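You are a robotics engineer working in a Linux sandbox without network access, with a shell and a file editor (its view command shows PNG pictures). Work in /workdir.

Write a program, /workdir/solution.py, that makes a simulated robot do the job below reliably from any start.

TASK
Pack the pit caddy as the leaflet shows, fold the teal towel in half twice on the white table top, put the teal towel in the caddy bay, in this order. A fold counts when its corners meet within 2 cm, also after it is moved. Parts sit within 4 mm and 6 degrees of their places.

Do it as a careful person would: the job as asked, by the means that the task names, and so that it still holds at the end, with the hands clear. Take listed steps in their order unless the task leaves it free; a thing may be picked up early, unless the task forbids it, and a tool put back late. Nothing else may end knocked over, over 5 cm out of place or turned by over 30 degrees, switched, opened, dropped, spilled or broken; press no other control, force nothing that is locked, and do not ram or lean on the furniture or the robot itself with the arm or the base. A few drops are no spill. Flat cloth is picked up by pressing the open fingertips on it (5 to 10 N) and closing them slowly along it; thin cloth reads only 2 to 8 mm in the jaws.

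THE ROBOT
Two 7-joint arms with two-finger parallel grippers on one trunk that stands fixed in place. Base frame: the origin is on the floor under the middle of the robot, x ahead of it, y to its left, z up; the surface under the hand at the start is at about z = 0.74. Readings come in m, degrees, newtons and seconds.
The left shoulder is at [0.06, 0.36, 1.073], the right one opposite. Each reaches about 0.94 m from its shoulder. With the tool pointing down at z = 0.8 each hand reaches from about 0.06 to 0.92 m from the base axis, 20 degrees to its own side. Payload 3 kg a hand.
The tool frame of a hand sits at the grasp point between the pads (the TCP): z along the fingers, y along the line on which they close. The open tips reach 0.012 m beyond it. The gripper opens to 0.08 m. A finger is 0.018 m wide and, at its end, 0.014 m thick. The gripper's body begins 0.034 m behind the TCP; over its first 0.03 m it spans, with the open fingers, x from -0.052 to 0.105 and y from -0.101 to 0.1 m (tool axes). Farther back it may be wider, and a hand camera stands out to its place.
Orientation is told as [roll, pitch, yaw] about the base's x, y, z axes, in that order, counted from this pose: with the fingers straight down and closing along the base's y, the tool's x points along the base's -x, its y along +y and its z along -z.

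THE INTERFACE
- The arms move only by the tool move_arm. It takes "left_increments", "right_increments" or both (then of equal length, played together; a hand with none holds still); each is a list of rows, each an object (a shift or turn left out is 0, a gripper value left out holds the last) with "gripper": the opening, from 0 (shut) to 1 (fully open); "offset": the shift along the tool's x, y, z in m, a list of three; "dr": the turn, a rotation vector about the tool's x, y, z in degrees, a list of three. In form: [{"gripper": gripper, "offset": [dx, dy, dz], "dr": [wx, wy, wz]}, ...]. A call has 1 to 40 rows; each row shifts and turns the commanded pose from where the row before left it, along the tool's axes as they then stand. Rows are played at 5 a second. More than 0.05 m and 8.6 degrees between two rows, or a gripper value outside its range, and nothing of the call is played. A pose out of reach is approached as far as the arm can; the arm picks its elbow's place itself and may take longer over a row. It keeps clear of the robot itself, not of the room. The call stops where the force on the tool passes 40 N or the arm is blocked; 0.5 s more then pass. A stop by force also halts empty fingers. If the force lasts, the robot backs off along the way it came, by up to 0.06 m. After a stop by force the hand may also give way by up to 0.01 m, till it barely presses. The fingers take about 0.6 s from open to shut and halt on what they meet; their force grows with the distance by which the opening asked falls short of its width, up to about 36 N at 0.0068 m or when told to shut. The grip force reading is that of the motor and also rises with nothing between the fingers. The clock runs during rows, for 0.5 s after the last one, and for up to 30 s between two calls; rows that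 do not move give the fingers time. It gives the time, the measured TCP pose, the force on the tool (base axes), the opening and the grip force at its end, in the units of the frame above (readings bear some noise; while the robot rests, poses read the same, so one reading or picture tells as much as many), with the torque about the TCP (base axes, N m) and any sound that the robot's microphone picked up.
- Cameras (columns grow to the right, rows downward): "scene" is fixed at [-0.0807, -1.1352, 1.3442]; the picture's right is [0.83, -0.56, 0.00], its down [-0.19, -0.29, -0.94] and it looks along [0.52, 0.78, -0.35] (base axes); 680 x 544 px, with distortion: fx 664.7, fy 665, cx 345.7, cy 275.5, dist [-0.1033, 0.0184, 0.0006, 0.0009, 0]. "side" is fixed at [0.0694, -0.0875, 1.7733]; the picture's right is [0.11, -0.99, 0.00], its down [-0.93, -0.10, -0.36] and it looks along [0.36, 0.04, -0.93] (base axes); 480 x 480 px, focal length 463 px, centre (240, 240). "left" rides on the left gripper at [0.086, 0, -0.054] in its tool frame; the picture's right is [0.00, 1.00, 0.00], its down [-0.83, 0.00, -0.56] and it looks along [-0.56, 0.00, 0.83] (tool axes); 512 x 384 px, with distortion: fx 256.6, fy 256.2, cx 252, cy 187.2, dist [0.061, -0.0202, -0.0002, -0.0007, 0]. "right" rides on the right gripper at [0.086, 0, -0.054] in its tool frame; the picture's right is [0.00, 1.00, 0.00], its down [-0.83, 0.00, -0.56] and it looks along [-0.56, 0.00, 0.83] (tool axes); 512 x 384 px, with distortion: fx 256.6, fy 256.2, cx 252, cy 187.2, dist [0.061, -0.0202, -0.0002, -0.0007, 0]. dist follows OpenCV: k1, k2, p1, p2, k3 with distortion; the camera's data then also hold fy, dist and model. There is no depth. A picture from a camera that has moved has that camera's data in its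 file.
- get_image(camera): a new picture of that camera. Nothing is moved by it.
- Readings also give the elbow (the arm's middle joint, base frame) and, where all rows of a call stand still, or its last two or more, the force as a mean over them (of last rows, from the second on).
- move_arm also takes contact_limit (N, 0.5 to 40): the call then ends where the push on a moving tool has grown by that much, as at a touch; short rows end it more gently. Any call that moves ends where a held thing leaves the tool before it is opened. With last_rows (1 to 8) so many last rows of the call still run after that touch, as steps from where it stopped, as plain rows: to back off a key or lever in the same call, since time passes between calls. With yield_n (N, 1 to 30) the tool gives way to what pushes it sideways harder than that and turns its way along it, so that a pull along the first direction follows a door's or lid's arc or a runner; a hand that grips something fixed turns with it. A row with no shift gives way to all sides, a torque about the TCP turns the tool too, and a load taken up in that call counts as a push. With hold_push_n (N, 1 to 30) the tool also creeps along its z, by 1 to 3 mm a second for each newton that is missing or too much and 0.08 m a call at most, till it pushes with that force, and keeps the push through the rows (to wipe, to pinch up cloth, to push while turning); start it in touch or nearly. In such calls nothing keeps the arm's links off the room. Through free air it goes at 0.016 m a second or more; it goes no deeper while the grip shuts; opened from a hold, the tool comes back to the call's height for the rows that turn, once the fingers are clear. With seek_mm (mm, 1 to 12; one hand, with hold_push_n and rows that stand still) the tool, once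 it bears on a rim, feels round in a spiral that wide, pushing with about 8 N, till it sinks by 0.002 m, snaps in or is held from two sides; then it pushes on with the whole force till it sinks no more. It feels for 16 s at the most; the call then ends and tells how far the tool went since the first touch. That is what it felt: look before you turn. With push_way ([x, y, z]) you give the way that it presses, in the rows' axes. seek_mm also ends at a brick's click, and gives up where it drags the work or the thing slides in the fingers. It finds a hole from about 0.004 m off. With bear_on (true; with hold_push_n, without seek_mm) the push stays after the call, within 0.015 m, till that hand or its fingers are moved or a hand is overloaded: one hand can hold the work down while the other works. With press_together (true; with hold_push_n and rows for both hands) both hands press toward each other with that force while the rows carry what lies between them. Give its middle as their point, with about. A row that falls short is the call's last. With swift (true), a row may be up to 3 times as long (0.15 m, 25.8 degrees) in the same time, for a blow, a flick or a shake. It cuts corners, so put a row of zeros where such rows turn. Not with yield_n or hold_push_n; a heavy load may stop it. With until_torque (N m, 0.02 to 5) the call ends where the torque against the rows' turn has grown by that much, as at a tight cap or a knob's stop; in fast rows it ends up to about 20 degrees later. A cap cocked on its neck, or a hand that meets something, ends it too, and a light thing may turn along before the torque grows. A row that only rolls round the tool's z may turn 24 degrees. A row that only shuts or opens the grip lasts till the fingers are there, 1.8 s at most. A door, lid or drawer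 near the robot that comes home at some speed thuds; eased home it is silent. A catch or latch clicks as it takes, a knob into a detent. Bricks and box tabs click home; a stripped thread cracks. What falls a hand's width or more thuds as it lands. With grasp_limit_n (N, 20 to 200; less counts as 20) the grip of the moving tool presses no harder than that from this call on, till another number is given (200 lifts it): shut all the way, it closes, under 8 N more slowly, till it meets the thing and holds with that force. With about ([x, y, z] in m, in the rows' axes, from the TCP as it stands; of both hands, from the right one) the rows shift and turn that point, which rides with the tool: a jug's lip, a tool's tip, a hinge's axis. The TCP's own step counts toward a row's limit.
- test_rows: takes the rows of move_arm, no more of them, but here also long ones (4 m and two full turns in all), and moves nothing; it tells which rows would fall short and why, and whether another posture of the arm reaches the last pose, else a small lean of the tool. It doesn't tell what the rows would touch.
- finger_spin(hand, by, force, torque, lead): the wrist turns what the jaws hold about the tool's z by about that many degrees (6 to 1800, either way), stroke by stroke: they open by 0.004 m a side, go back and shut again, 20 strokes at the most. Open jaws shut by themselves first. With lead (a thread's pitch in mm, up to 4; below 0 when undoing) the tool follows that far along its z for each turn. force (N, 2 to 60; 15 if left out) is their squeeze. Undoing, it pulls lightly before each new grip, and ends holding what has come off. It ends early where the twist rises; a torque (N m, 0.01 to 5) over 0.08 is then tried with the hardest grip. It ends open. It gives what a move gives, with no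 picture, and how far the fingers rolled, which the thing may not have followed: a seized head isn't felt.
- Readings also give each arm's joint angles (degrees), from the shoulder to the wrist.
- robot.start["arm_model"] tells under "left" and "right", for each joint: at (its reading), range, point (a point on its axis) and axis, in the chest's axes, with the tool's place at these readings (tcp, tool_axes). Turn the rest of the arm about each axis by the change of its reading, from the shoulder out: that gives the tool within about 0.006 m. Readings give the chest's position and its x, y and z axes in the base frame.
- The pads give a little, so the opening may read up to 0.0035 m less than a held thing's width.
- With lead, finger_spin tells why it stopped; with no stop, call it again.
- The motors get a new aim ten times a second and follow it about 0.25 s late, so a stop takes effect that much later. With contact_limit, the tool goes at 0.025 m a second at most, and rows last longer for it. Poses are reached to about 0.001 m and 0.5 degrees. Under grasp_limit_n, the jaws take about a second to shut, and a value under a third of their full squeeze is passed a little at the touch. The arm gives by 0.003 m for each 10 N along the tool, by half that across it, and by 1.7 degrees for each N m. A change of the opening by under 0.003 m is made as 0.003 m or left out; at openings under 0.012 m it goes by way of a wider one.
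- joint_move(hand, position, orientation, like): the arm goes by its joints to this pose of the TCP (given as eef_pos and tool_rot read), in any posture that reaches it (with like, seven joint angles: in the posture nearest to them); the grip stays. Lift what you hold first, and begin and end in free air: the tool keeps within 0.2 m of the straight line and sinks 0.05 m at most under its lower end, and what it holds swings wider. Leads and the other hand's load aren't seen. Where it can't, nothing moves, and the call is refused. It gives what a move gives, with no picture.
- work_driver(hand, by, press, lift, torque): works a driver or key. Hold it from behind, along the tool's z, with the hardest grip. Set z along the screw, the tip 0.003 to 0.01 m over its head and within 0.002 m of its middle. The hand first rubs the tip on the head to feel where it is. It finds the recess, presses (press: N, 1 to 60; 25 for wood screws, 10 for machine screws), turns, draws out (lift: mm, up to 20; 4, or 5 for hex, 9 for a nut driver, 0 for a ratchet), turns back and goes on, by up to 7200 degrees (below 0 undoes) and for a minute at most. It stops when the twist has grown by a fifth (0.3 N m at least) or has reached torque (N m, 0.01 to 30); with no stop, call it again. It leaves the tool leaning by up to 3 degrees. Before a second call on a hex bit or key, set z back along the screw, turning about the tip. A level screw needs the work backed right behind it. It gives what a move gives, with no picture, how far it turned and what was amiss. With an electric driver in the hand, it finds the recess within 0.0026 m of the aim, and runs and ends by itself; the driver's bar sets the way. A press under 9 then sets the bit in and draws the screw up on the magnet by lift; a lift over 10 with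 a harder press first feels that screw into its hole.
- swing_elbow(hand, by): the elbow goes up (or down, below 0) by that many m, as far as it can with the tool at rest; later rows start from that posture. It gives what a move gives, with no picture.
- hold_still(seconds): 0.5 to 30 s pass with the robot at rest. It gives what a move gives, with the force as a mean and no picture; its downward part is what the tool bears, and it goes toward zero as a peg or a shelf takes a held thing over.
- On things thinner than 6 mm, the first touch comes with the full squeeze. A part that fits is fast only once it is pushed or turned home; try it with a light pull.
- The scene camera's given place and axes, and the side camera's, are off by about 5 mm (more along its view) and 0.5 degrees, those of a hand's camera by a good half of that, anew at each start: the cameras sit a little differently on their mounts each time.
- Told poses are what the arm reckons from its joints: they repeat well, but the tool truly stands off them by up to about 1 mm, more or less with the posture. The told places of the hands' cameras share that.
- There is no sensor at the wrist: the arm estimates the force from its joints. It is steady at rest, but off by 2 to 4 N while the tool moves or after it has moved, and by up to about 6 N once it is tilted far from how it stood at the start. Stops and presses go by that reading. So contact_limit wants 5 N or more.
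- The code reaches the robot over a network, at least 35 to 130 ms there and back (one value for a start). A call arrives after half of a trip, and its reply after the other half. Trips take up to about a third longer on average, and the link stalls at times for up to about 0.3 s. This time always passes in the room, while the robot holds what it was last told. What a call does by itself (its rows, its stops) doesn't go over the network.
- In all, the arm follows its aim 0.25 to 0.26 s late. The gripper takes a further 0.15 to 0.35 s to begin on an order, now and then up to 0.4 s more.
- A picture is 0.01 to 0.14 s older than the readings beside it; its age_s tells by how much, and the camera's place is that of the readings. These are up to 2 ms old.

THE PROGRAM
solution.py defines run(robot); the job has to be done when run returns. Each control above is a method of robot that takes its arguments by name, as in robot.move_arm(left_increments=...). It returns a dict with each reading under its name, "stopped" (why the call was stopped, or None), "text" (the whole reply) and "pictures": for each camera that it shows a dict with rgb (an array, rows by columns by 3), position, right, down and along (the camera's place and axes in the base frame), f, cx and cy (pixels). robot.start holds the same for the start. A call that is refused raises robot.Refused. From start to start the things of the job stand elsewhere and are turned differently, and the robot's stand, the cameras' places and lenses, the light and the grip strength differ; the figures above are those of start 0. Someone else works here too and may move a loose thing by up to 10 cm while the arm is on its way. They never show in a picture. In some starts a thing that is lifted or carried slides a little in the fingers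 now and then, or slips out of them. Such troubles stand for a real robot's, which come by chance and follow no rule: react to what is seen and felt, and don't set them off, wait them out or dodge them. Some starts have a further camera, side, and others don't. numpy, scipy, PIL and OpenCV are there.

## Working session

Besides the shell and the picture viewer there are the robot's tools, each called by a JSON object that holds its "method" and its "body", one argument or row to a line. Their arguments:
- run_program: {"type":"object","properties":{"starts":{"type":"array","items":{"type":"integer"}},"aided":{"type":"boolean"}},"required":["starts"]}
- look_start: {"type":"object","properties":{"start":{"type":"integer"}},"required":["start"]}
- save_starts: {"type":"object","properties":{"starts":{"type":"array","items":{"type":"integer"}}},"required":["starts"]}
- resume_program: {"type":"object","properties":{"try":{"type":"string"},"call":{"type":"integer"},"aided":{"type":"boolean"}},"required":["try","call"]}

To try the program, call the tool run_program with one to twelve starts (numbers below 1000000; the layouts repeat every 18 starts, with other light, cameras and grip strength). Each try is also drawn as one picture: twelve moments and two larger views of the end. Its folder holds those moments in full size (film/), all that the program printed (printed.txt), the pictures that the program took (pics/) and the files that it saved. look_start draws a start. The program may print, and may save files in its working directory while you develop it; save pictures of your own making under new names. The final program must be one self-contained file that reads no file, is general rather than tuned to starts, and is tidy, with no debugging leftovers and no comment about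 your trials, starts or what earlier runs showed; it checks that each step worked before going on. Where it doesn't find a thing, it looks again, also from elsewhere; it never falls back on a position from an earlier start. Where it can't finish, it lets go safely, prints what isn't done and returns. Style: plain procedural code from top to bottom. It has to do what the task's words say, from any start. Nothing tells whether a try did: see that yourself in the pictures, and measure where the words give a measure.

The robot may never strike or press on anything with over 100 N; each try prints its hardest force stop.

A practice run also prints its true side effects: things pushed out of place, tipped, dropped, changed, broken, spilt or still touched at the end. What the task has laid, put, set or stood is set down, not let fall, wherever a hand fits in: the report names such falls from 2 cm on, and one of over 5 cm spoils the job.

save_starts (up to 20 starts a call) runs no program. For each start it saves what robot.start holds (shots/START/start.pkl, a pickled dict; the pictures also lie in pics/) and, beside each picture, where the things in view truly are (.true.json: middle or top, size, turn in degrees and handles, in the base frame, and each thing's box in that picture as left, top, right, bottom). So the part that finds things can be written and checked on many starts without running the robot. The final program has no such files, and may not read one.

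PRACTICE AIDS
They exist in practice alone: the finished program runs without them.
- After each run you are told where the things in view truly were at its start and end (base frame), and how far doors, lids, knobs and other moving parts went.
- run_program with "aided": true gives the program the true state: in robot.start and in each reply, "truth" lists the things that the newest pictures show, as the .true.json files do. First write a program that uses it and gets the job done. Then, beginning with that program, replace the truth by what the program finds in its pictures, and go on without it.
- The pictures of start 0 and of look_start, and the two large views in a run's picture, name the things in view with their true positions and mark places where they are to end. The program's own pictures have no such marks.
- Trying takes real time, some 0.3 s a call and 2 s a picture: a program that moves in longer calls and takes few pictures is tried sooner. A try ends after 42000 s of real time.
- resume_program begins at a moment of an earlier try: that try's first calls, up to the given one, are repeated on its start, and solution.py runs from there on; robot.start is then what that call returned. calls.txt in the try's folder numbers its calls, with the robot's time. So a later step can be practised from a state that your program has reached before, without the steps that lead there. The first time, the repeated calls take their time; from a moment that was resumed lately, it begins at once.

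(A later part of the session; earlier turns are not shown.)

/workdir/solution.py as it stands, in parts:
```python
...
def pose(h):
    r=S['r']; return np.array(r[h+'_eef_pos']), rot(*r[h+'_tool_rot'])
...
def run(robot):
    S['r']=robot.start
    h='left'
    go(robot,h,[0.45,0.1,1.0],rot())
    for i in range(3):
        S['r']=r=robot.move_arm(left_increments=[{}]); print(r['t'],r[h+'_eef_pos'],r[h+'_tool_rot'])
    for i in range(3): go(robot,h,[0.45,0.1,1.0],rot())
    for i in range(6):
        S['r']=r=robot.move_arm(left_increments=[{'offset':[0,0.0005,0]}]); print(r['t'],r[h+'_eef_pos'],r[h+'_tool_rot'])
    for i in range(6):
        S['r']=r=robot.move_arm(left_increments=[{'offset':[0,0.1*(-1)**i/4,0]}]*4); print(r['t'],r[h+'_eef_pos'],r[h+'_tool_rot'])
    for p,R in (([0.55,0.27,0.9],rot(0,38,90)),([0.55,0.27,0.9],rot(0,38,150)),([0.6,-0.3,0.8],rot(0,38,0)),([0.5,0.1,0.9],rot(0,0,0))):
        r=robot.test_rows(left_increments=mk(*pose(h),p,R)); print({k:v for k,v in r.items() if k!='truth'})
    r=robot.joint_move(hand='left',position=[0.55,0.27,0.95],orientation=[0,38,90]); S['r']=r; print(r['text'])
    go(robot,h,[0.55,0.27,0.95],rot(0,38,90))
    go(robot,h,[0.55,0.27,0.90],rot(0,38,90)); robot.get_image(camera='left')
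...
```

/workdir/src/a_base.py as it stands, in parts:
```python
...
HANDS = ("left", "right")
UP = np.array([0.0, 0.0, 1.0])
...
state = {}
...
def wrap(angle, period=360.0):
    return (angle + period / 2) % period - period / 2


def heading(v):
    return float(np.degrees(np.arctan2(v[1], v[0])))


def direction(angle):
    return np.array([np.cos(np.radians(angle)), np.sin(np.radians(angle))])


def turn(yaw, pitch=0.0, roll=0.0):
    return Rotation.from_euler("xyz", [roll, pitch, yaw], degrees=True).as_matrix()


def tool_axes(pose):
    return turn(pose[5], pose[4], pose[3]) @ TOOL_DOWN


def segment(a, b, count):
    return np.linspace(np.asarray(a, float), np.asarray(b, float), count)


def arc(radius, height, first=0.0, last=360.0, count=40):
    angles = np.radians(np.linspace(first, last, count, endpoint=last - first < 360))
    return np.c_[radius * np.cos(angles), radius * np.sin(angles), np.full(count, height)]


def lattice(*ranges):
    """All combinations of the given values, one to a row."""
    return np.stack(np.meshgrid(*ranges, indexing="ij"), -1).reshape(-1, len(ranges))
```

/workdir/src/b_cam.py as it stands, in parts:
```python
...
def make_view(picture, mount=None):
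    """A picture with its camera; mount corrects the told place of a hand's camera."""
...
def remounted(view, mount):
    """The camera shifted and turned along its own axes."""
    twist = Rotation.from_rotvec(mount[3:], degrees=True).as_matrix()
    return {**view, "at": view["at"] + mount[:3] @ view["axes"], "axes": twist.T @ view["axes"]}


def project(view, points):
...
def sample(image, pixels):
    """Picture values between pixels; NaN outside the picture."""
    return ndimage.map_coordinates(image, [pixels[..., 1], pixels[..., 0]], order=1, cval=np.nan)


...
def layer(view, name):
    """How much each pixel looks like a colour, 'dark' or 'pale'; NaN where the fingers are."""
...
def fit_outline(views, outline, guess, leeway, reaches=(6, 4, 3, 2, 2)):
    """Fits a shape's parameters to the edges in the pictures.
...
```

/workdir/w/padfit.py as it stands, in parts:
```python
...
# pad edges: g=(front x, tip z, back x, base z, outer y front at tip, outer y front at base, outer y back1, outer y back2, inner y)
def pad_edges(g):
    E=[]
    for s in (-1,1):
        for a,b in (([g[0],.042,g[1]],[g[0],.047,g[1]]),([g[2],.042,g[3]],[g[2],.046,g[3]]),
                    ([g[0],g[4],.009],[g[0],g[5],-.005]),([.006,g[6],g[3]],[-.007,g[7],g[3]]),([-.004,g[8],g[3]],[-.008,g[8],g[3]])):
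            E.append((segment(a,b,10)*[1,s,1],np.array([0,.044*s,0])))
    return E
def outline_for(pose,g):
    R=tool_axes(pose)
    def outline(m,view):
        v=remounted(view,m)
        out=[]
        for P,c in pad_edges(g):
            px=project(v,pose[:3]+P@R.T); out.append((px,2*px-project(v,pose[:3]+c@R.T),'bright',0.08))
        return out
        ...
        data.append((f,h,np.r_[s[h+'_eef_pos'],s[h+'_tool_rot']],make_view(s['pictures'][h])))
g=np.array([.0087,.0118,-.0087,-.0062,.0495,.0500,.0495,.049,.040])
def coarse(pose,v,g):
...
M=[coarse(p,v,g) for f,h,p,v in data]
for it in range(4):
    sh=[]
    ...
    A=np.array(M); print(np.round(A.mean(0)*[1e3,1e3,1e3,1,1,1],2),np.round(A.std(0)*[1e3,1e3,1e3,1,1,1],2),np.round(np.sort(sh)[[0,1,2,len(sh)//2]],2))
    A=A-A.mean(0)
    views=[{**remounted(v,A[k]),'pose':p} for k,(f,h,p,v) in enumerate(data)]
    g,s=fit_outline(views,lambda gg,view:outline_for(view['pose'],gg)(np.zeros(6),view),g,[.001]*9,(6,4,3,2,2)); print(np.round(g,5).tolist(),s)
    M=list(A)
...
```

View /workdir/w/a.png

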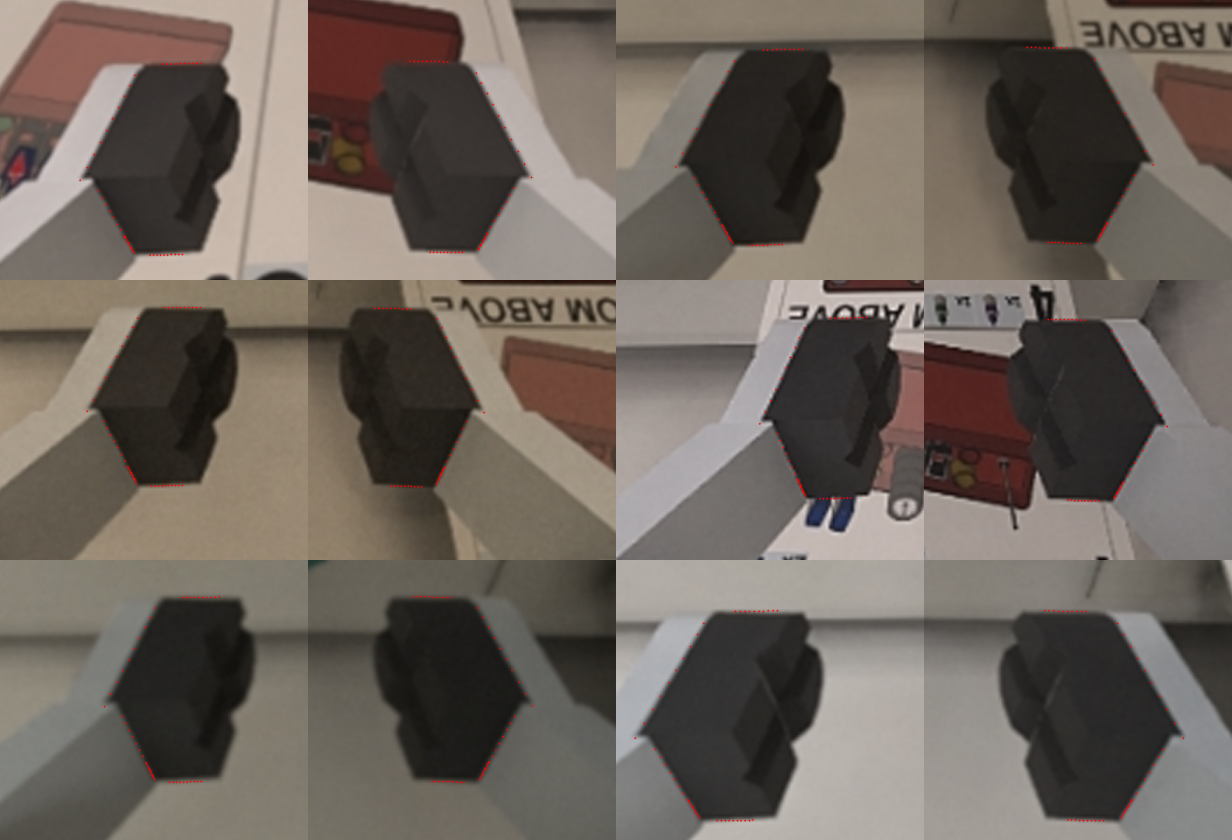

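```bash
cd /workdir; python3 - <<'E'
s=open('w/padfit.py').read()
a=s.index('def pad_edges'); b=s.index('data=[]')
s=s[:a]+'''def pad_edges(g):
    E=[]
    for s in (-1,1):
        for a,b,c in (([.0087,.043,g[0]],[.0087,.048,g[0]],[0,0,1]),([g[1],.043,-.0062],[g[1],.047,-.0062],[-1,0,0]),
                    ([.0087,g[2],.008],[.0087,g[3],-.0045],[0,1,0]),([.005,g[4],-.0062],[-.007,g[5],-.0062],[0,1,0]),([-.0077,g[6],-.0045],[-.0077,g[7],-.001],[0,-1,0])):
            E.append((segment(a,b,10)*[1,s,1],np.array(c)*[1,s,1]*.001))
    return E
def outline_for(pose,g):
    R=tool_axes(pose)
    def outline(m,view):
        v=remounted(view,m)
        return [(project(v,pose[:3]+P@R.T),project(v,pose[:3]+(P+c)@R.T),'bright',0.08) for P,c in pad_edges(g)]
    return outline
'''+s[b:]
s=s.replace("g=np.array([.0087,.0118,-.0087,-.0062,.0495,.0500,.0495,.049,.040])","g=np.array([.0095,-.008,.05,.05,.0495,.048,.0405,.0405])").replace('[.001]*9','[.001]*8').replace('range(4)','range(6)')
open('w/padfit.py','w').write(s)
E
python3 w/padfit.py
```

```text
[-0.55 -0.59 -1.2   0.    0.   -0.02] [1.93 2.12 3.57 0.   0.   0.21] [0.61 0.61 0.65 0.72]
[0.00925, -0.00794, 0.04976, 0.04981, 0.04841, 0.04838, 0.04007, 0.03888] 0.6625
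[-0.55 -0.36 -0.85  0.    0.   -0.02] [1.93 2.1  3.55 0.   0.   0.22] [0.74 0.79 0.8  0.91]
[0.00924, -0.00794, 0.04976, 0.04982, 0.04842, 0.04839, 0.03903, 0.03898] 0.6669444444444445
[-0.55 -0.36 -0.85  0.    0.   -0.02] [1.93 2.1  3.55 0.   0.   0.22] [0.67 0.7  0.7  0.8 ]
[0.00924, -0.00794, 0.04976, 0.04982, 0.04842, 0.04839, 0.03903, 0.03898] 0.6672222222222223
[-0.55 -0.36 -0.85  0.    0.   -0.02] [1.93 2.1  3.55 0.   0.   0.22] [0.67 0.7  0.7  0.8 ]
[0.00924, -0.00794, 0.04976, 0.04982, 0.04842, 0.04839, 0.03903, 0.03898] 0.6672222222222223
[-0.55 -0.36 -0.85  0.    0.   -0.02] [1.93 2.1  3.55 0.   0.   0.22] [0.67 0.7  0.7  0.8 ]
[0.00924, -0.00794, 0.04976, 0.04982, 0.04842, 0.04839, 0.03903, 0.03898] 0.6672222222222223
[-0.55 -0.36 -0.85  0.    0.   -0.02] [1.93 2.1  3.55 0.   0.   0.22] [0.67 0.7  0.7  0.8 ]
[0.00924, -0.00794, 0.04976, 0.04982, 0.04842, 0.04839, 0.03903, 0.03898] 0.6672222222222223
shots/0/start.pkl left [-0.18 -3.18 -0.8   0.    0.    0.09] 0.7
shots/1/start.pkl right [-0.17 -1.53  1.05  0.    0.    0.16] 0.77
shots/11/start.pkl right [ 1.29 -1.49 -6.78  0.    0.    0.  ] 0.8
shots/16/start.pkl left [-5.5  -1.06 -5.37  0.    0.   -0.21] 0.75
shots/17/start.pkl right [-2.85 -1.66 -3.46  0.    0.   -0.02] 0.8
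shots/4/start.pkl right [ 0.25 -0.32  6.84  0.    0.    0.04] 0.8
```

View /workdir/w/a.png

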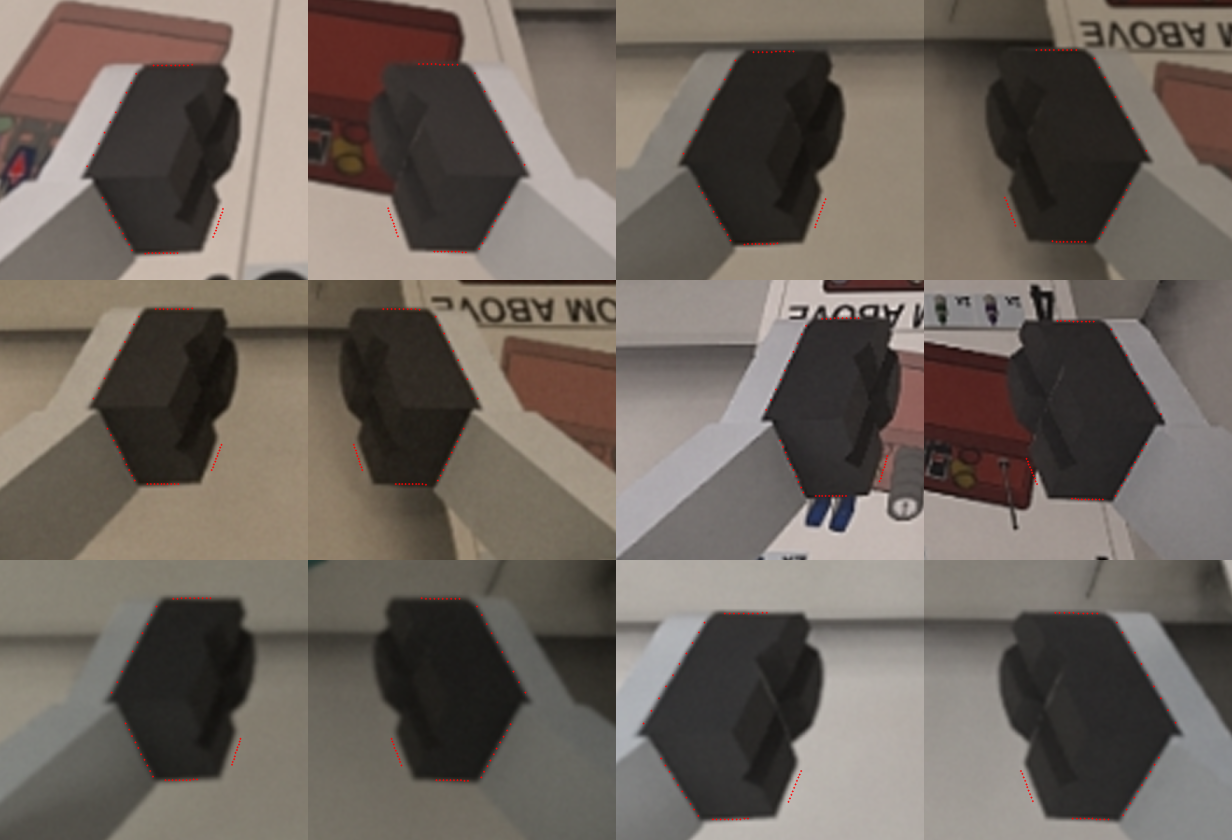

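```bash
cd /workdir; sed -i 's/A=A-A.mean(0)/A=A-A.mean(0)*[0,1,1,0,0,0]/' w/padfit.py; python3 w/padfit.py | tail -10
```

```text
[-0.55 -0.    0.    0.    0.   -0.03] [1.9  2.09 3.51 0.   0.   0.22] [0.72 0.85 0.9  1.  ]
[0.00926, -0.00795, 0.04925, 0.04932, 0.04788, 0.04787, 0.03952, 0.03949] 0.9608333333333333
[-0.55 -0.    0.    0.    0.   -0.03] [1.9  2.09 3.51 0.   0.   0.22] [0.72 0.85 0.9  1.  ]
[0.00926, -0.00795, 0.04925, 0.04932, 0.04788, 0.04787, 0.03952, 0.03949] 0.9608333333333333
shots/0/start.pkl left [-0.15 -2.74  0.08  0.    0.    0.13] 0.91
shots/1/start.pkl right [-0.16 -1.15  1.88  0.    0.    0.17] 0.96
shots/11/start.pkl right [ 1.24 -1.18 -5.85  0.    0.   -0.04] 1.0
shots/16/start.pkl left [-5.41 -0.73 -4.46  0.    0.   -0.16] 0.9
shots/17/start.pkl right [-2.84 -1.26 -2.55  0.    0.   -0.04] 1.0
shots/4/start.pkl right [0.22 0.02 7.6  0.   0.   0.01] 1.0
```

```bash
cd /workdir; cat >> src/b_cam.py <<'E'


# Edges of a finger's dark pad with the gripper open: from, to, and the way to the lighter side.
PAD_EDGES = (([0.0087, 0.043, 0.00926], [0.0087, 0.048, 0.00926], [0, 0, 1]),
             ([-0.00795, 0.043, -0.0062], [-0.00795, 0.047, -0.0062], [-1, 0, 0]),
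             ([0.0087, 0.0493, 0.008], [0.0087, 0.0493, -0.0045], [0, 1, 0]),
             ([0.005, 0.0479, -0.0062], [-0.007, 0.0479, -0.0062], [0, 1, 0]),
             ([-0.0077, 0.0395, -0.0045], [-0.0077, 0.0395, -0.001], [0, -1, 0]))


def find_mount(view, pose):
    """Where a hand's camera really sits, from where it sees the open fingers' pads."""
    axes = tool_axes(pose)
    edges = [(pose[:3] + segment(a, b, 10) * [1, side, 1] @ axes.T, axes @ np.multiply(way, [1, side, 1]) / 1000)
             for side in (-1, 1) for a, b, way in PAD_EDGES]
    points = np.vstack([line for line, _ in edges])
    ways = np.vstack([np.tile(way, (10, 1)) for _, way in edges])
    across = np.arange(-0.008, 0.0081, 0.001)
    shifts = lattice(across, across, np.arange(-0.012, 0.0121, 0.0015))
    moved = points - (shifts @ view["axes"])[:, None]
    level = np.log(layer(view, "bright") + 0.05)
    steps = sample(level, project(view, moved + ways)) - sample(level, project(view, moved - ways))
    best = shifts[np.nanmean(np.clip(steps, -0.7, 0.7), axis=1).argmax()]

    def outline(mount, _):
        camera = remounted(view, mount)
        return [(project(camera, line), project(camera, line + way), "bright", 0.08) for line, way in edges]

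    return fit_outline([view], outline, np.r_[best, 0, 0, 0], [0.003, 0.003, 0.004, 0, 0, 0.4])


def finger_mask(view, pose, width):
    """The pixels that a hand's own fingers cover."""
    mask = np.zeros(view["raw"].shape[:2], np.uint8)
    for side in (-1, 1):
        for block in (lattice([-0.01, 0.01], [-0.001, 0.016], [-0.008, 0.012]),
                      np.vstack([lattice([-0.011, 0.011], [0.005, 0.018], [-0.006]),
                                 lattice([-0.012, 0.012], [0.0, 0.028], [-0.03])]),
                      lattice([-0.012, 0.012], [-0.001, 0.028], [-0.05, -0.026])):
            corners = pose[:3] + (block + [0, width / 2, 0]) * [1, side, 1] @ tool_axes(pose).T
            cv2.fillConvexPoly(mask, cv2.convexHull(np.int32(project(view, corners))), 1)
    return mask > 0


def look(robot, hand):
    """A new view from a hand's camera."""
    view = make_view(robot.get_image(camera=hand)["pictures"][hand], state["mount"].get(hand))
    view["pose"] = state["pose"][hand].copy()
    view["hidden"] = finger_mask(view, view["pose"], state["width"][hand])
    return view
E
cat > src/c_move.py <<'E'


# ---------------------------------------------------------------- moving

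def note(reply, exact=()):
    """Keeps the readings, and from them the estimate of each hand's commanded pose."""
    state["reply"] = reply
    for hand in HANDS:
        pose = np.array(list(reply[hand + "_eef_pos"]) + list(reply[hand + "_tool_rot"]), float)
        aim = state["aim"].get(hand, pose)
        pose[3:] = aim[3:] + wrap(pose[3:] - aim[3:])
        error = pose - aim
        near = np.linalg.norm(error[:3]) < 0.002 and np.abs(error[3:]).max() < 0.8
        state["aim"][hand] = aim + error * (0.25 if near and hand not in exact else 1.0)
        state["pose"][hand] = pose
        state["width"][hand] = reply[hand + "_gripper_width"]


def rows_through(poses):
    """The rows that lead from the first pose through the others."""
    rows = []
    for a, b in zip(poses, poses[1:]):
        axes = tool_axes(a)
        twist = Rotation.from_matrix(axes.T @ tool_axes(b)).as_rotvec(degrees=True)
        rows.append({"offset": (axes.T @ (b[:3] - a[:3])).tolist(), "dr": twist.tolist()})
    return rows


def fine_paths(ways, step, swing):
    """Each hand's waypoints cut into equally many steps, from its commanded pose on."""
    paths = {hand: [state["aim"][hand]] for hand in ways}
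    for goals in zip(*ways.values()):
        gaps = [np.asarray(goal, float) - paths[hand][-1] for hand, goal in zip(ways, goals)]
        count = max(max(np.linalg.norm(gap[:3]) / step, np.hypot(abs(gap[3]) + abs(gap[5]), gap[4]) / swing)
                    for gap in gaps)
        for hand, goal in zip(ways, goals):
            paths[hand] += list(segment(paths[hand][-1], goal, max(int(np.ceil(count)), 1) + 1)[1:])
    return paths


def move(robot, ways, step=0.04, opening=None, **options):
    """Moves hands through their waypoints together; returns why it stopped, or None."""
    paths = fine_paths(ways, step, 7.5)
    for first in range(0, len(next(iter(paths.values()))) - 1, 40):
        rows = {}
        for hand, path in paths.items():
            rows[hand + "_increments"] = rows_through(path[first:first + 41])
            if opening is not None:
                rows[hand + "_increments"][0]["gripper"] = float(np.clip(opening / 0.08, 0, 1))
            state["aim"][hand] = path[first:first + 41][-1]
        reply = robot.move_arm(**rows, **options)
        note(reply, exact=ways if reply["stopped"] or "hold_push_n" in options else ())
        if reply["stopped"]:
            return reply["stopped"]
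    return None


def go(robot, hand, *poses, **options):
    return move(robot, {hand: poses}, **options)


def set_jaws(robot, hand, opening, **options):
    note(robot.move_arm(**{hand + "_increments": [{"gripper": float(np.clip(opening / 0.08, 0, 1))}]}, **options))
    return state["width"][hand]


def in_reach(robot, ways):
    """Whether the arms can follow these waypoints from where they are."""
    paths = fine_paths(ways, 1.0, 45.0)
    try:
        reply = robot.test_rows(**{hand + "_increments": rows_through(path) for hand, path in paths.items()})
    except robot.Refused:
        return False
    return "fall short" not in reply["text"]


def at_height(pose, height):
    return np.r_[pose[:2], state["table"] + height, pose[3:]]


def raised(pose, by):
    return np.asarray(pose, float) + [0, 0, by, 0, 0, 0]


SHOULDERS = {"left": np.array([0.06, 0.36]), "right": np.array([0.06, -0.36])}
SIDE = {"left": 1.0, "right": -1.0}


def wrist_yaw(hand, place, yaw):
    """The yaw as the wrist can reach it at this place, and how many degrees it has to spare."""
    middle = heading(np.asarray(place)[:2] - SHOULDERS[hand]) - 45.0 * SIDE[hand]
    off = wrap(yaw - middle)
    return middle + off, 164.0 - abs(off)


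def stretch(hand, pose):
    """How far the wrist is from the shoulder; the arm spans about 0.78 m to there."""
    wrist = pose[:3] - 0.207 * tool_axes(pose)[:, 2]
    return float(np.linalg.norm(wrist - np.r_[SHOULDERS[hand], 1.073]))


def hand_blocks(opening):
    """The hand as boxes in its tool frame: low corners and high corners."""
    half = opening / 2
    blocks = [([-0.020, -0.102, -0.055], [0.020, 0.102, -0.034]),
              ([-0.030, -0.103, -0.125], [0.030, 0.103, -0.055]),
              ([-0.052, -0.030, -0.090], [-0.030, 0.030, -0.050]),
              ([0.072, -0.016, -0.082], [0.108, 0.016, -0.043]),
              ([0.020, -0.007, -0.105], [0.080, 0.007, -0.072]),
              ([-0.060, -0.090, -0.170], [0.060, 0.090, -0.125]),
              ([-0.075, -0.075, -0.290], [0.075, 0.075, -0.170])]
    for thick, top, bottom in ((0.015, -0.007, 0.012), (0.021, -0.018, -0.007), (0.027, -0.034, -0.018)):
        blocks.append(([-0.010, half, top], [0.010, half + thick, bottom]))
        blocks.append(([-0.010, -half - thick, top], [0.010, -half, bottom]))
    return np.array(blocks, np.float32).transpose(1, 0, 2)


def clearance(pose, opening, cloud):
    """The least distance from the hand at this pose to the points of the cloud."""
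    local = ((cloud - pose[:3]) @ tool_axes(pose)).astype(np.float32)
    local = local[(np.abs(local[:, :2]).max(axis=1) < 0.14) & (local[:, 2] < 0.045)]
    if not len(local):
        return 0.03
    low, high = hand_blocks(opening)
    outside = np.maximum(np.maximum(low - local[:, None], local[:, None] - high), 0)
    return min(0.03, float(np.sqrt((outside ** 2).sum(axis=2).min())))
E
cat > src/d_world.py <<'E'


# ---------------------------------------------------------------- the things and their shapes

BOTTLE_COLOURS = ("purple", "green", "yellow", "red")
CADDY_HALF = np.array([0.148, 0.128])
CADDY_WALL, CADDY_FLOOR, CADDY_DIVIDER = 0.037, 0.004, 0.043
POST, POST_TOP = np.array([0.095, 0.090]), 0.118
SOCKETS, SOCKET_TOP = (np.array([0.095, -0.014]), np.array([0.095, -0.056])), 0.036
RINGS = {"yellow": np.array([0.121, 0.030]), "red": np.array([0.069, 0.030]),
         "purple": np.array([0.121, -0.100]), "green": np.array([0.069, -0.100])}
RING_TOP = 0.029
BAY = np.array([-0.052, 0.0])
WHEEL_RADIUS, WHEEL_HEIGHT = 0.029, 0.025
PACK_SIZE = np.array([0.025, 0.047, 0.096])
HEIGHTS = {"wheel": WHEEL_HEIGHT, "pack": 0.096, "bottle": 0.088}
LEAFLET_HALF, LEAFLET_SLOPE = 0.21, np.array([0.183, 0.265])


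def placed(frame, points):
    """Points of a thing that stands on the table at frame (x, y, yaw), in the base frame."""
    return np.asarray(points, float) @ turn(frame[2]).T + [frame[0], frame[1], state["table"]]


def in_caddy(spot, height=0.0):
    return placed(state["caddy"], [spot[0], spot[1], height])


def span(low, high, gap):
    return np.linspace(low, high, int(np.ceil((high - low) / gap)) + 1)


def drum(radius, bottom, top):
    return np.vstack([arc(radius, z, count=max(4, int(radius / 0.0009))) for z in span(bottom, top, 0.007)])


def block(low, high, gap=0.007):
    return lattice(*[span(a, b, gap) for a, b in zip(low, high)])


def part_cloud(part):
    if part["kind"] == "wheel":
        points = np.vstack([drum(WHEEL_RADIUS, 0, WHEEL_HEIGHT), arc(0.015, WHEEL_HEIGHT, count=10)])
    elif part["kind"] == "pack":
        points = block(PACK_SIZE * [-0.5, -0.5, 0], PACK_SIZE * [0.5, 0.5, 1], 0.0085)
    else:
        points = np.vstack([drum(0.014, 0, 0.054), drum(0.009, 0.058, 0.074), drum(0.003, 0.081, 0.088)])
    return part["foot"] + points @ part["axes"].T


def caddy_cloud():
    u, v = CADDY_HALF
    pieces = [block([x - 0.002, -v, 0.016], [x + 0.002, v, CADDY_WALL]) for x in (0.002 - u, CADDY_DIVIDER, u - 0.002)]
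    pieces += [block([-u, y - 0.002, 0.016], [u, y + 0.002, CADDY_WALL]) for y in (0.002 - v, v - 0.002)]
    pieces += [drum(0.018, 0.02, RING_TOP) + np.r_[spot, 0] for spot in RINGS.values()]
    pieces += [block([-0.027, -0.016, SOCKET_TOP], [0.027, 0.016, SOCKET_TOP]) + np.r_[spot, 0] for spot in SOCKETS]
    pieces.append(drum(0.002, 0.01, POST_TOP) + np.r_[POST, 0])
    return placed(state["caddy"], np.vstack(pieces))


def leaflet_cloud():
    sheet = lattice(span(0, 1, 0.03), span(-LEAFLET_HALF, LEAFLET_HALF, 0.012))
    face = np.c_[sheet[:, 0] * LEAFLET_SLOPE[0], sheet[:, 1], sheet[:, 0] * LEAFLET_SLOPE[1]]
    stand = block([0.02, -LEAFLET_HALF, 0], [0.19, LEAFLET_HALF, 0.26], 0.02)
    stand = stand[stand[:, 2] * LEAFLET_SLOPE[0] < stand[:, 0] * LEAFLET_SLOPE[1]]
    return placed(state["leaflet"], np.vstack([face, stand]))


def obstacles(without=()):
    """Points on everything that stands on the table, except the given parts."""
    clouds = [caddy_cloud(), leaflet_cloud(), *state["heaps"]]
    clouds += [part_cloud(part) for part in state["parts"] + state["packed"]
               if not any(part is other for other in without)]
    return np.vstack(clouds)
E
cat > w/aided1.py <<'E'

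import json,time
def log(*a): print(round(state['reply']['t'],1),*a)
def snap(robot,hand,tag):
    r=robot.get_image(camera=hand); state['truth']=r['truth']
    state['n']=state.get('n',0)+1
    p=r['pictures'][hand]
    import pickle
    pickle.dump(dict(tag=tag,hand=hand,pic={k:v for k,v in p.items() if k!='rgb'},png=cv2.imencode('.png',p['rgb'])[1],pose=state['pose'][hand],width=state['width'][hand],truth=r['truth']),open('snap_%03d.pkl'%state['n'],'wb'))
    return r['truth']
def as_part(t):
    kind='wheel' if 'wheel' in t['name'] else 'pack' if 'pack' in t['name'] else 'bottle' if 'bottle' in t['name'] else None
    if kind is None: return None
    return dict(kind=kind,colour=t['name'].split()[0],foot=np.r_[t['centre'][:2],t['foot_top_z'][0]],axes=turn(t['yaw']),yaw=t['yaw'],tilt=t['tilt'])
def nearest(truth,part,where):
    c=[p for p in map(as_part,truth) if p and p['kind']==part['kind'] and p['colour']==part['colour']]
    return min(c,key=lambda p:np.linalg.norm(p['foot']-where)) if c else None
GRIP={'wheel':(0.026,38,0.058),'pack':(0.082,0,0.047),'bottle':(0.0705,0,0.018)}
def run(robot):
    state.update(aim={},pose={},width={},mount={},table=0.74,packed=[],heaps=[])
    note(robot.start)
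    move(robot,{'left':[[0.52,0.33,1.12,0,25,0]],'right':[[0.52,-0.2,1.12,0,25,0]]})
    T=snap(robot,'left','first')+snap(robot,'right','first')
    N={t['name']:t for t in T}
    c=N['pit caddy']['centre']; state['caddy']=np.array([c[0],c[1],0.])
    l=N['leaflet']; a=l['yaw']+90; state['leaflet']=np.r_[np.array(l['centre'][:2])-0.0965*direction(a),a]
    t=N['teal towel']; P=np.array(t['corners']); 
    state['heaps']=[np.vstack([np.c_[segment(P[i,:2],P[(i+1)%4,:2],20),np.full(20,0.79)] for i in range(4)])]
    surv=[c[0]+0.09,c[1]-0.22,1.07,0,30,0]; park=[c[0]+0.0,max(c[1]-0.66,-0.5),1.08,25,20,0]
    go(robot,'right',park)
    go(robot,'left',[c[0]+0.12,c[1],0.96,0,34,0]); snap(robot,'left','caddy')
    go(robot,'left',[c[0]+0.05,c[1],0.92,0,5,0]); snap(robot,'left','caddy')
    jobs=[('wheel','white',POST,CADDY_FLOOR+i*WHEEL_HEIGHT) for i in range(4)]+[('pack','short',s,CADDY_FLOOR) for s in SOCKETS]+[('bottle',k,RINGS[k],CADDY_FLOOR) for k in BOTTLE_COLOURS]
    for kind,colour,spot,rest in jobs:
      for attempt in range(3):
        go(robot,'left',at_height(state['aim']['left'],0.25),surv,opening=0.08)
        T=snap(robot,'left','survey')+snap(robot,'right','survey')
        parts=[]
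        for p in map(as_part,T):
            if p and np.abs(p['foot'][:2]-c[:2]-[0.095,0]).max()>0.0 and not (abs(p['foot'][0]-c[0])<0.148 and abs(p['foot'][1]-c[1])<0.128) and all(np.linalg.norm(p['foot']-q['foot'])>0.01 for q in parts): parts.append(p)
        state['parts']=parts
        h,pitch,w=GRIP[kind]; opening=min(0.08,w+0.02)
        target=in_caddy(spot,rest); cl=obstacles()
        places=[]
        for y in (np.arange(-180,180,10) if kind!='pack' else (90,-90)):
            y,spare=wrist_yaw('left',target,y); pose=np.r_[target+h*UP,0,pitch,y]
            d=clearance(pose,w+0.006,cl)
            if spare>15: places.append((min(d,0.008)-abs(y)*1e-5,d,pose))
        places.sort(key=lambda q:-q[0])
        cands=[]
        for p in parts:
            if p['kind']!=kind or p['colour']!=colour or p['tilt']>10: continue
            cl=obstacles([p])
            for y in (np.arange(-180,180,10) if kind!='pack' else (p['yaw'],p['yaw']+180)):
                y,spare=wrist_yaw('left',p['foot'],y); pose=np.r_[p['foot']+h*UP,0,pitch,y]
                d=clearance(pose,opening,cl)
                if spare>15 and stretch('left',pose)<0.79 and d>0.004: cands.append((min(d,0.015)-abs(y-heading(p['foot'][:2]-SHOULDERS['left']))*3e-5,d,pose,p))
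        cands.sort(key=lambda q:-q[0]); high=0.16 if kind=='wheel' else 0.23
        plan=None
        for _,d,pose,p in cands[:10]:
            if not in_reach(robot,{'left':[at_height(pose,high),pose]}): log('no reach',pose.round(3),stretch('left',pose)); continue
            for _,d2,put in places[:4]:
                if in_reach(robot,{'left':[at_height(pose,high),pose,at_height(pose,high),at_height(put,high),put]}): plan=1; break
                log('no reach put',put.round(3))
            if plan: break
        if not plan: log('NO PLAN',kind,colour,len(cands)); break
        log('PICK',kind,colour,pose.round(3),round(d,4),'stretch %.3f'%stretch('left',pose),put.round(3),round(d2,4))
        go(robot,'left',at_height(pose,high)); q=nearest(snap(robot,'left','above'),p,p['foot'])
        if q is None or np.linalg.norm(q['foot']-p['foot'])>0.003: log('MOVED above',p['foot'],q and q['foot']); continue
        go(robot,'left',raised(pose,0.045),opening=opening); q=nearest(snap(robot,'left','near'),p,p['foot'])
        if q is None or np.linalg.norm(q['foot']-p['foot'])>0.003: log('MOVED near',p['foot'],q and q['foot']); continue
        s=go(robot,'left',pose,contact_limit=8); log('down',s,state['reply']['left_joint angles'])
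        if s: continue
        log('width',set_jaws(robot,'left',0,grasp_limit_n=25),state['reply']['left_gripper_force'])
        s=go(robot,'left',at_height(pose,high),at_height(put,high)); 
        if s: log('CARRY STOP',s)
        rim={'wheel':POST_TOP,'pack':SOCKET_TOP,'bottle':RING_TOP}[kind]
        over=at_height(put,rim+h+0.012); s=go(robot,'left',over)
        if s: log('CARRY STOP',s)
        q=nearest(snap(robot,'left','held'),p,state['pose']['left'][:3]-h*UP)
        off=q['foot']-state['pose']['left'][:3]+h*UP
        log('in hand',(off*1000).round(1),q['tilt'],state['width']['left'],wrap(q['yaw']-state['pose']['left'][5],180))
        if np.linalg.norm(off)>0.03: log('LOST',q); continue
        put[:3]=target+h*UP-off
        go(robot,'left',at_height(put,rim+h+0.004-off[2]))
        s=go(robot,'left',raised(put,-0.004),contact_limit=7)
        log('insert',s,((state['pose']['left']-put)*1000).round(1)[:3],state['reply']['left_force'],state['reply']['left_joint angles'])
        if state['pose']['left'][2]-put[2]>0.008:
            r=robot.move_arm(left_increments=[{}]*3,hold_push_n=8,seek_mm=5,push_way=(tool_axes(put).T@-UP).tolist()); note(r,['left'])
            log('SEEK',r['stopped'],[k+str(r[k]) for k in r if not k.startswith(('left_','right_','chest','truth','text'))],((state['pose']['left']-put)*1000).round(1)[:3])
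            s=go(robot,'left',np.r_[state['aim']['left'][:2],put[2]-0.004,put[3:]],contact_limit=7)
            log('insert',s,((state['pose']['left']-put)*1000).round(1)[:3],state['reply']['left_force'])
        set_jaws(robot,'left',state['width']['left']+0.009)
        go(robot,'left',raised(state['aim']['left'],0.02),step=0.01)
        go(robot,'left',at_height(state['aim']['left'],0.17))
        q=nearest(snap(robot,'left','after'),p,target); log('result',((q['foot']-target)*1000).round(1),q['tilt'],q['yaw'])
        state['packed'].append(q)
        break
    go(robot,'left',at_height(state['aim']['left'],0.25),surv,opening=0.08); snap(robot,'left','end')
E
cat src/a_base.py src/b_cam.py src/c_move.py src/d_world.py w/aided1.py > solution.py
```

```text
(no output)
```

{"method": "run_program", "body": {
  "starts": [0,3],
  "aided": true
}}

```text
start 0: the program ran to its end; ended at 415 s after 230 calls; force stops 0; side effects: none; picture: runs/004_start0/film.png
truly, at the start (base frame, m): white dish wheel middle [0.401, -0.104, 0.752], turned -163.0 degrees; white dish wheel middle [0.381, -0.009, 0.752], turned -73.0 degrees; white dish wheel middle [0.522, -0.069, 0.752], turned 60.0 degrees; white dish wheel middle [0.614, -0.023, 0.752], turned -75.0 degrees; red oil bottle middle [0.305, -0.12, 0.784], turned 99.0 degrees; yellow oil bottle middle [0.663, 0.083, 0.784], turned 179.0 degrees; green oil bottle middle [0.4, -0.232, 0.784], turned -148.0 degrees; purple oil bottle middle [0.53, -0.155, 0.784], turned -168.0 degrees; short race pack middle [0.52, -0.224, 0.788], turned -136.0 degrees; short race pack middle [0.629, -0.112, 0.788], turned -123.0 degrees; teal towel middle [0.697, -0.257, 0.759], its own corners [[0.663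, -0.213, 0.744], [0.61, -0.301, 0.741], [0.785, -0.3, 0.741], [0.756, -0.135, 0.741]], 24% lying open; white table top top [0.6, -0.25, 0.74], turned -90.0 degrees; caddy bay top [0.408, 0.18, 0.744], turned -90.0 degrees; leaflet middle [0.795, 0.13, 0.873], turned -88.0 degrees; pit caddy middle [0.46, 0.18, 0.799], turned -90.0 degrees; yellow club t-shirt middle [0.475, -0.608, 0.776], its own corners (two of the hem, then the upper outer ends) [[0.396, -0.607, 0.742], [0.468, -0.597, 0.742], [0.522, -0.7, 0.741], [0.42, -0.525, 0.741]], the middle of its top edge [0.556, -0.62, 0.745], 19% lying open
truly, at the end (base frame, m): white dish wheel middle [0.56, 0.267, 0.756], turned 155.0 degrees; white dish wheel middle [0.561, 0.267, 0.781], turned -67.0 degrees; white dish wheel middle [0.561, 0.267, 0.806], turned -83.0 degrees; white dish wheel middle [0.561, 0.267, 0.831], turned 125.0 degrees; red oil bottle middle [0.534, 0.208, 0.789], turned 164.0 degrees; yellow oil bottle middle [0.588, 0.208, 0.789], turned -176.0 degrees; green oil bottle middle [0.556, 0.065, 0.798], turned -30.0 degrees; purple oil bottle middle [0.587, 0.076, 0.788], turned -51.0 degrees; short race pack middle [0.58, 0.12, 0.797], turned -90.0 degrees; short race pack middle [0.56, 0.181, 0.809], turned -90.0 degrees; teal towel middle [0.697, -0.257, 0.759], its own corners [[0.663, -0.213, 0.744], [0.61, -0.301, 0.741], [0.785, -0.3, 0.741], [0.756, -0.135, 0.741]], 24% lying open; white table top top [0.6, -0.25, 0.74], turned -90.0 degrees; caddy bay top [0.415, 0.178, 0.744], turned -90.0 degrees; yellow club t-shirt middle [0.475, -0.608, 0.776], its own corners (two of the hem, then the upper outer ends) [[0.396, -0.607, 0.742], [0.468, -0.597, 0.742], [0.522, -0.7, 0.741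], [0.42, -0.525, 0.741]], the middle of its top edge [0.556, -0.62, 0.745], 19% lying open; leaflet middle [0.795, 0.13, 0.873], turned -88.0 degrees; pit caddy middle [0.467, 0.178, 0.799], turned -90.0 degrees
the force on the tool changed by as much as was asked; the commanded pose now lies on the row's line, as far along as the tool got [-0.6  5.8 23.3] [1.2, -1.6, 0.7]
338.0 result [27. -8. 12.] 42 -29.0
340.7 PICK bottle yellow [0.663 0.083 0.81  0.    0.    0.   ] 0.0095 stretch 0.666 [0.581 0.21  0.814 0.    0.    0.   ] 0.0
347.1 down None [10.9, 41.7, 15.1, 99.6, -15.4, 40.8, 34.1]
348.7 width 0.017 22.3
353.7 in hand [ 0.   0.3 -0.3] 0 0.017 0.0
355.9 insert stopped in row 1 (left hand): the force on the tool changed by as much as was asked; the commanded pose now lies on the row's line, as far along as the tool got [ 0.2  0.8 24.2] [0.5, -2.9, -0.2] [1.7, 21.9, 13.6, 128.7, -10.1, 30.3, 23.1]
367.1 SEEK stopped in row 3 (left hand): it sank and bears again, or is held from two sides; the commanded pose is now the measured one ['stoppedstopped in row 3 (left hand): it sank and bears again, or is held from two sides; the commanded pose is now the measured one', 't367.1', "left joints allow a turn about the tool's z of[260.0, -140.0]", 'the left tool went since the first touch[0.0053, 0.0053, -0.0077]', 'stopped in row 3 (left hand)it sank and bears again, or is held from two sides; the commanded pose is now the measured one', 'pictures{}'] [ 5.8  5.9 16.6]
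368.3 insert stopped in row 1 (left hand): the force on the tool changed by as much as was asked; the commanded pose now lies on the row's line, as far along as the tool got [ 6.1  6.  16.7] [0.1, -2.1, -1.7]
371.8 result [2. 1. 0.] 0 -175.0
374.5 PICK bottle red [  0.305  -0.12    0.81    0.      0.    -60.   ] 0.03 stretch 0.542 [0.529 0.21  0.814 0.    0.    0.   ] 0.0
381.4 down None [30.6, 29.0, 30.1, 127.7, -29.5, 30.1, 23.6]
383.1 width 0.017 23.3
387.7 in hand [ 0.6  0.3 -1.4] 0 0.017 -22.099999999999994
390.1 insert stopped in row 1 (left hand): the force on the tool changed by as much as was asked; the commanded pose now lies on the row's line, as far along as the tool got [ 0.8  0.  20.6] [2.9, 0.0, -0.1] [-3.4, 16.8, 19.5, 138.7, -12.9, 25.7, 27.0]
407.2 SEEK None ['stoppedNone', 't407.2', "left joints allow a turn about the tool's z of[270.0, -140.0]", 'the left tool went since the first touch[0.0064, -0.0023, -0.0037]', 'pictures{}'] [ 7.1 -1.9 16.7]
408.3 insert stopped in row 1 (left hand): the force on the tool changed by as much as was asked; the commanded pose now lies on the row's line, as far along as the tool got [ 6.7 -2.  16.8] [0.9, 1.0, 0.8]
411.7 result [ 5. -2. -1.] 4 164.0

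start 3: the program ran to its end; ended at 212 s after 188 calls; force stops 1, the hardest at 40 N; side effects: none; picture: runs/004_start3/film.png
truly, at the start (base frame, m): white dish wheel middle [0.324, 0.259, 0.752], turned 71.0 degrees; white dish wheel middle [0.341, 0.036, 0.752], turned -105.0 degrees; white dish wheel middle [0.495, 0.265, 0.752], turned -89.0 degrees; white dish wheel middle [0.536, 0.076, 0.752], turned 88.0 degrees; red oil bottle middle [0.393, 0.187, 0.784], turned -41.0 degrees; yellow oil bottle middle [0.658, 0.223, 0.784], turned -70.0 degrees; green oil bottle middle [0.428, 0.277, 0.784], turned 68.0 degrees; purple oil bottle middle [0.583, 0.223, 0.784], turned -142.0 degrees; short race pack middle [0.647, 0.335, 0.788], turned -14.0 degrees; short race pack middle [0.46, 0.141, 0.788], turned -29.0 degrees; teal towel middle [0.721, 0.013, 0.76], its own corners [[0.698, 0.044, 0.741], [0.654, -0.048, 0.741], [0.838, -0.044, 0.741], [0.827, 0.133, 0.741]], 29% lying open; white table top top [0.6, 0.05, 0.74], turned -90.0 degrees; caddy bay top [0.408, 0.48, 0.744], turned -90.0 degrees; pit caddy middle [0.46, 0.48, 0.799], turned -90.0 degrees; leaflet middle [0.802, 0.409, 0.873], turned -86.0 degrees; yellow club t-shirt middle [0.475, -0.308, 0.776], its own corners (two of the hem, then the upper outer ends) [[0.396, -0.308, 0.742], [0.467, -0.297, 0.742], [0.522, -0.4, 0.741], [0.42, -0.225, 0.741]], the middle of its top edge [0.556, -0.32, 0.745], 19% lying open
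truly, at the end (base frame, m): white dish wheel middle [0.324, 0.259, 0.752], turned 71.0 degrees; white dish wheel middle [0.556, 0.57, 0.781], turned -105.0 degrees; white dish wheel middle [0.495, 0.265, 0.752], turned -89.0 degrees; white dish wheel middle [0.555, 0.57, 0.756], turned 119.0 degrees; red oil bottle middle [0.529, 0.51, 0.788], turned -71.0 degrees; yellow oil bottle middle [0.581, 0.51, 0.788], turned 0.0 degrees; green oil bottle middle [0.529, 0.38, 0.788], turned 108.0 degrees; purple oil bottle middle [0.581, 0.38, 0.788], turned -171.0 degrees; short race pack middle [0.556, 0.424, 0.792], turned 90.0 degrees; short race pack middle [0.555, 0.466, 0.792], turned -90.0 degrees; teal towel middle [0.721, 0.013, 0.76], its own corners [[0.698, 0.044, 0.741], [0.654, -0.048, 0.741], [0.838, -0.044, 0.741], [0.827, 0.133, 0.741]], 29% lying open; white table top top [0.6, 0.05, 0.74], turned -90.0 degrees; caddy bay top [0.409, 0.482, 0.744], turned -90.0 degrees; yellow club t-shirt middle [0.475, -0.308, 0.776], its own corners (two of the hem, then the upper outer ends) [[0.396, -0.308, 0.742], [0.467, -0.297, 0.742], [0.522, -0.4, 0.741], [0.42, -0.225, 0.741]], the middle of its top edge [0.556, -0.32, 0.745], 19% lying open; leaflet middle [0.802, 0.409, 0.873], turned -86.0 degrees; pit caddy middle [0.461, 0.482, 0.799], turned -90.0 degrees
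nd): the force on the tool changed by as much as was asked; the commanded pose now lies on the row's line, as far along as the tool got [ 0.3 -0.2 -0.7] [0.2, 1.1, -0.4] [-5.4, 18.3, -1.7, 137.1, 1.1, 24.7, 82.0]
122.2 result [1. 0. 0.] 0 90.0
125.9 PICK bottle purple [  0.583   0.223   0.81    0.      0.    -10.   ] 0.03 stretch 0.543 [  0.581   0.38    0.814   0.      0.    -40.   ] 0.0086
132.6 down None [8.9, 25.0, 5.3, 128.7, -5.3, 26.3, 8.3]
133.8 width 0.0171 24.2
137.4 in hand [ 0.   1.2 -0.6] 0 0.0171 48.80000000000001
140.5 insert stopped in row 1 (left hand): the force on the tool changed by as much as was asked; the commanded pose now lies on the row's line, as far along as the tool got [ 0.5  0.1 -0.5] [0.1, 0.1, -0.1] [-3.0, 22.2, 0.8, 132.7, -0.6, 24.9, -41.4]
143.9 result [0. 0. 0.] 0 -171.0
146.7 PICK bottle green [  0.428   0.277   0.81    0.      0.    -10.   ] 0.0165 stretch 0.381 [ 0.529  0.38   0.814  0.     0.    30.   ] 0.0085
153.2 down None [5.1, 7.9, 6.6, 159.6, -4.1, 12.7, 5.5]
154.5 width 0.0171 23.8
158.3 in hand [ 0.3  0.2 -3.6] 0 0.0168 78.19999999999999
161.4 insert stopped in row 1 (left hand): the force on the tool changed by as much as was asked; the commanded pose now lies on the row's line, as far along as the tool got [ 0.4  0.1 -0.5] [0.9, 0.3, 1.2] [-6.0, 16.2, 3.2, 142.9, -2.4, 21.1, 29.1]
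164.8 result [0. 0. 0.] 0 108.0
167.5 PICK bottle yellow [  0.658   0.223   0.81    0.      0.    -10.   ] 0.03 stretch 0.616 [ 0.581  0.51   0.814  0.     0.    60.   ] 0.012
173.6 down None [5.3, 34.0, 7.6, 112.4, -7.4, 34.1, 7.7]
175.0 width 0.0171 23.4
179.9 in hand [ 0.  -0.1  0.1] 0 0.0171 -60.0
183.1 insert stopped in row 1 (left hand): the force on the tool changed by as much as was asked; the commanded pose now lies on the row's line, as far along as the tool got [ 0.4  0.1 -0.3] [-0.8, -0.1, -0.4] [-9.6, 24.8, -6.0, 128.4, 5.2, 27.0, 40.3]
186.3 result [0. 0. 0.] 0 0.0
189.4 PICK bottle red [  0.393   0.187   0.81    0.      0.    -30.   ] 0.03 stretch 0.379 [  0.529   0.51    0.814   0.      0.    -60.   ] 0.0111
195.6 down None [13.6, 7.8, 12.2, 159.8, -6.5, 12.8, 2.1]
196.8 width 0.0171 24.1
201.4 in hand [ 0.2  0.9 -4.7] 0 0.0168 -11.0
204.4 insert stopped in row 1 (left hand): the force on the tool changed by as much as was asked; the commanded pose now lies on the row's line, as far along as the tool got [ 0.3 -0.1  0. ] [-0.3, 1.1, 0.3] [-4.0, 18.9, -12.3, 138.3, 9.6, 23.6, -84.4]
207.9 result [0. 0. 0.] 0 -71.0
```

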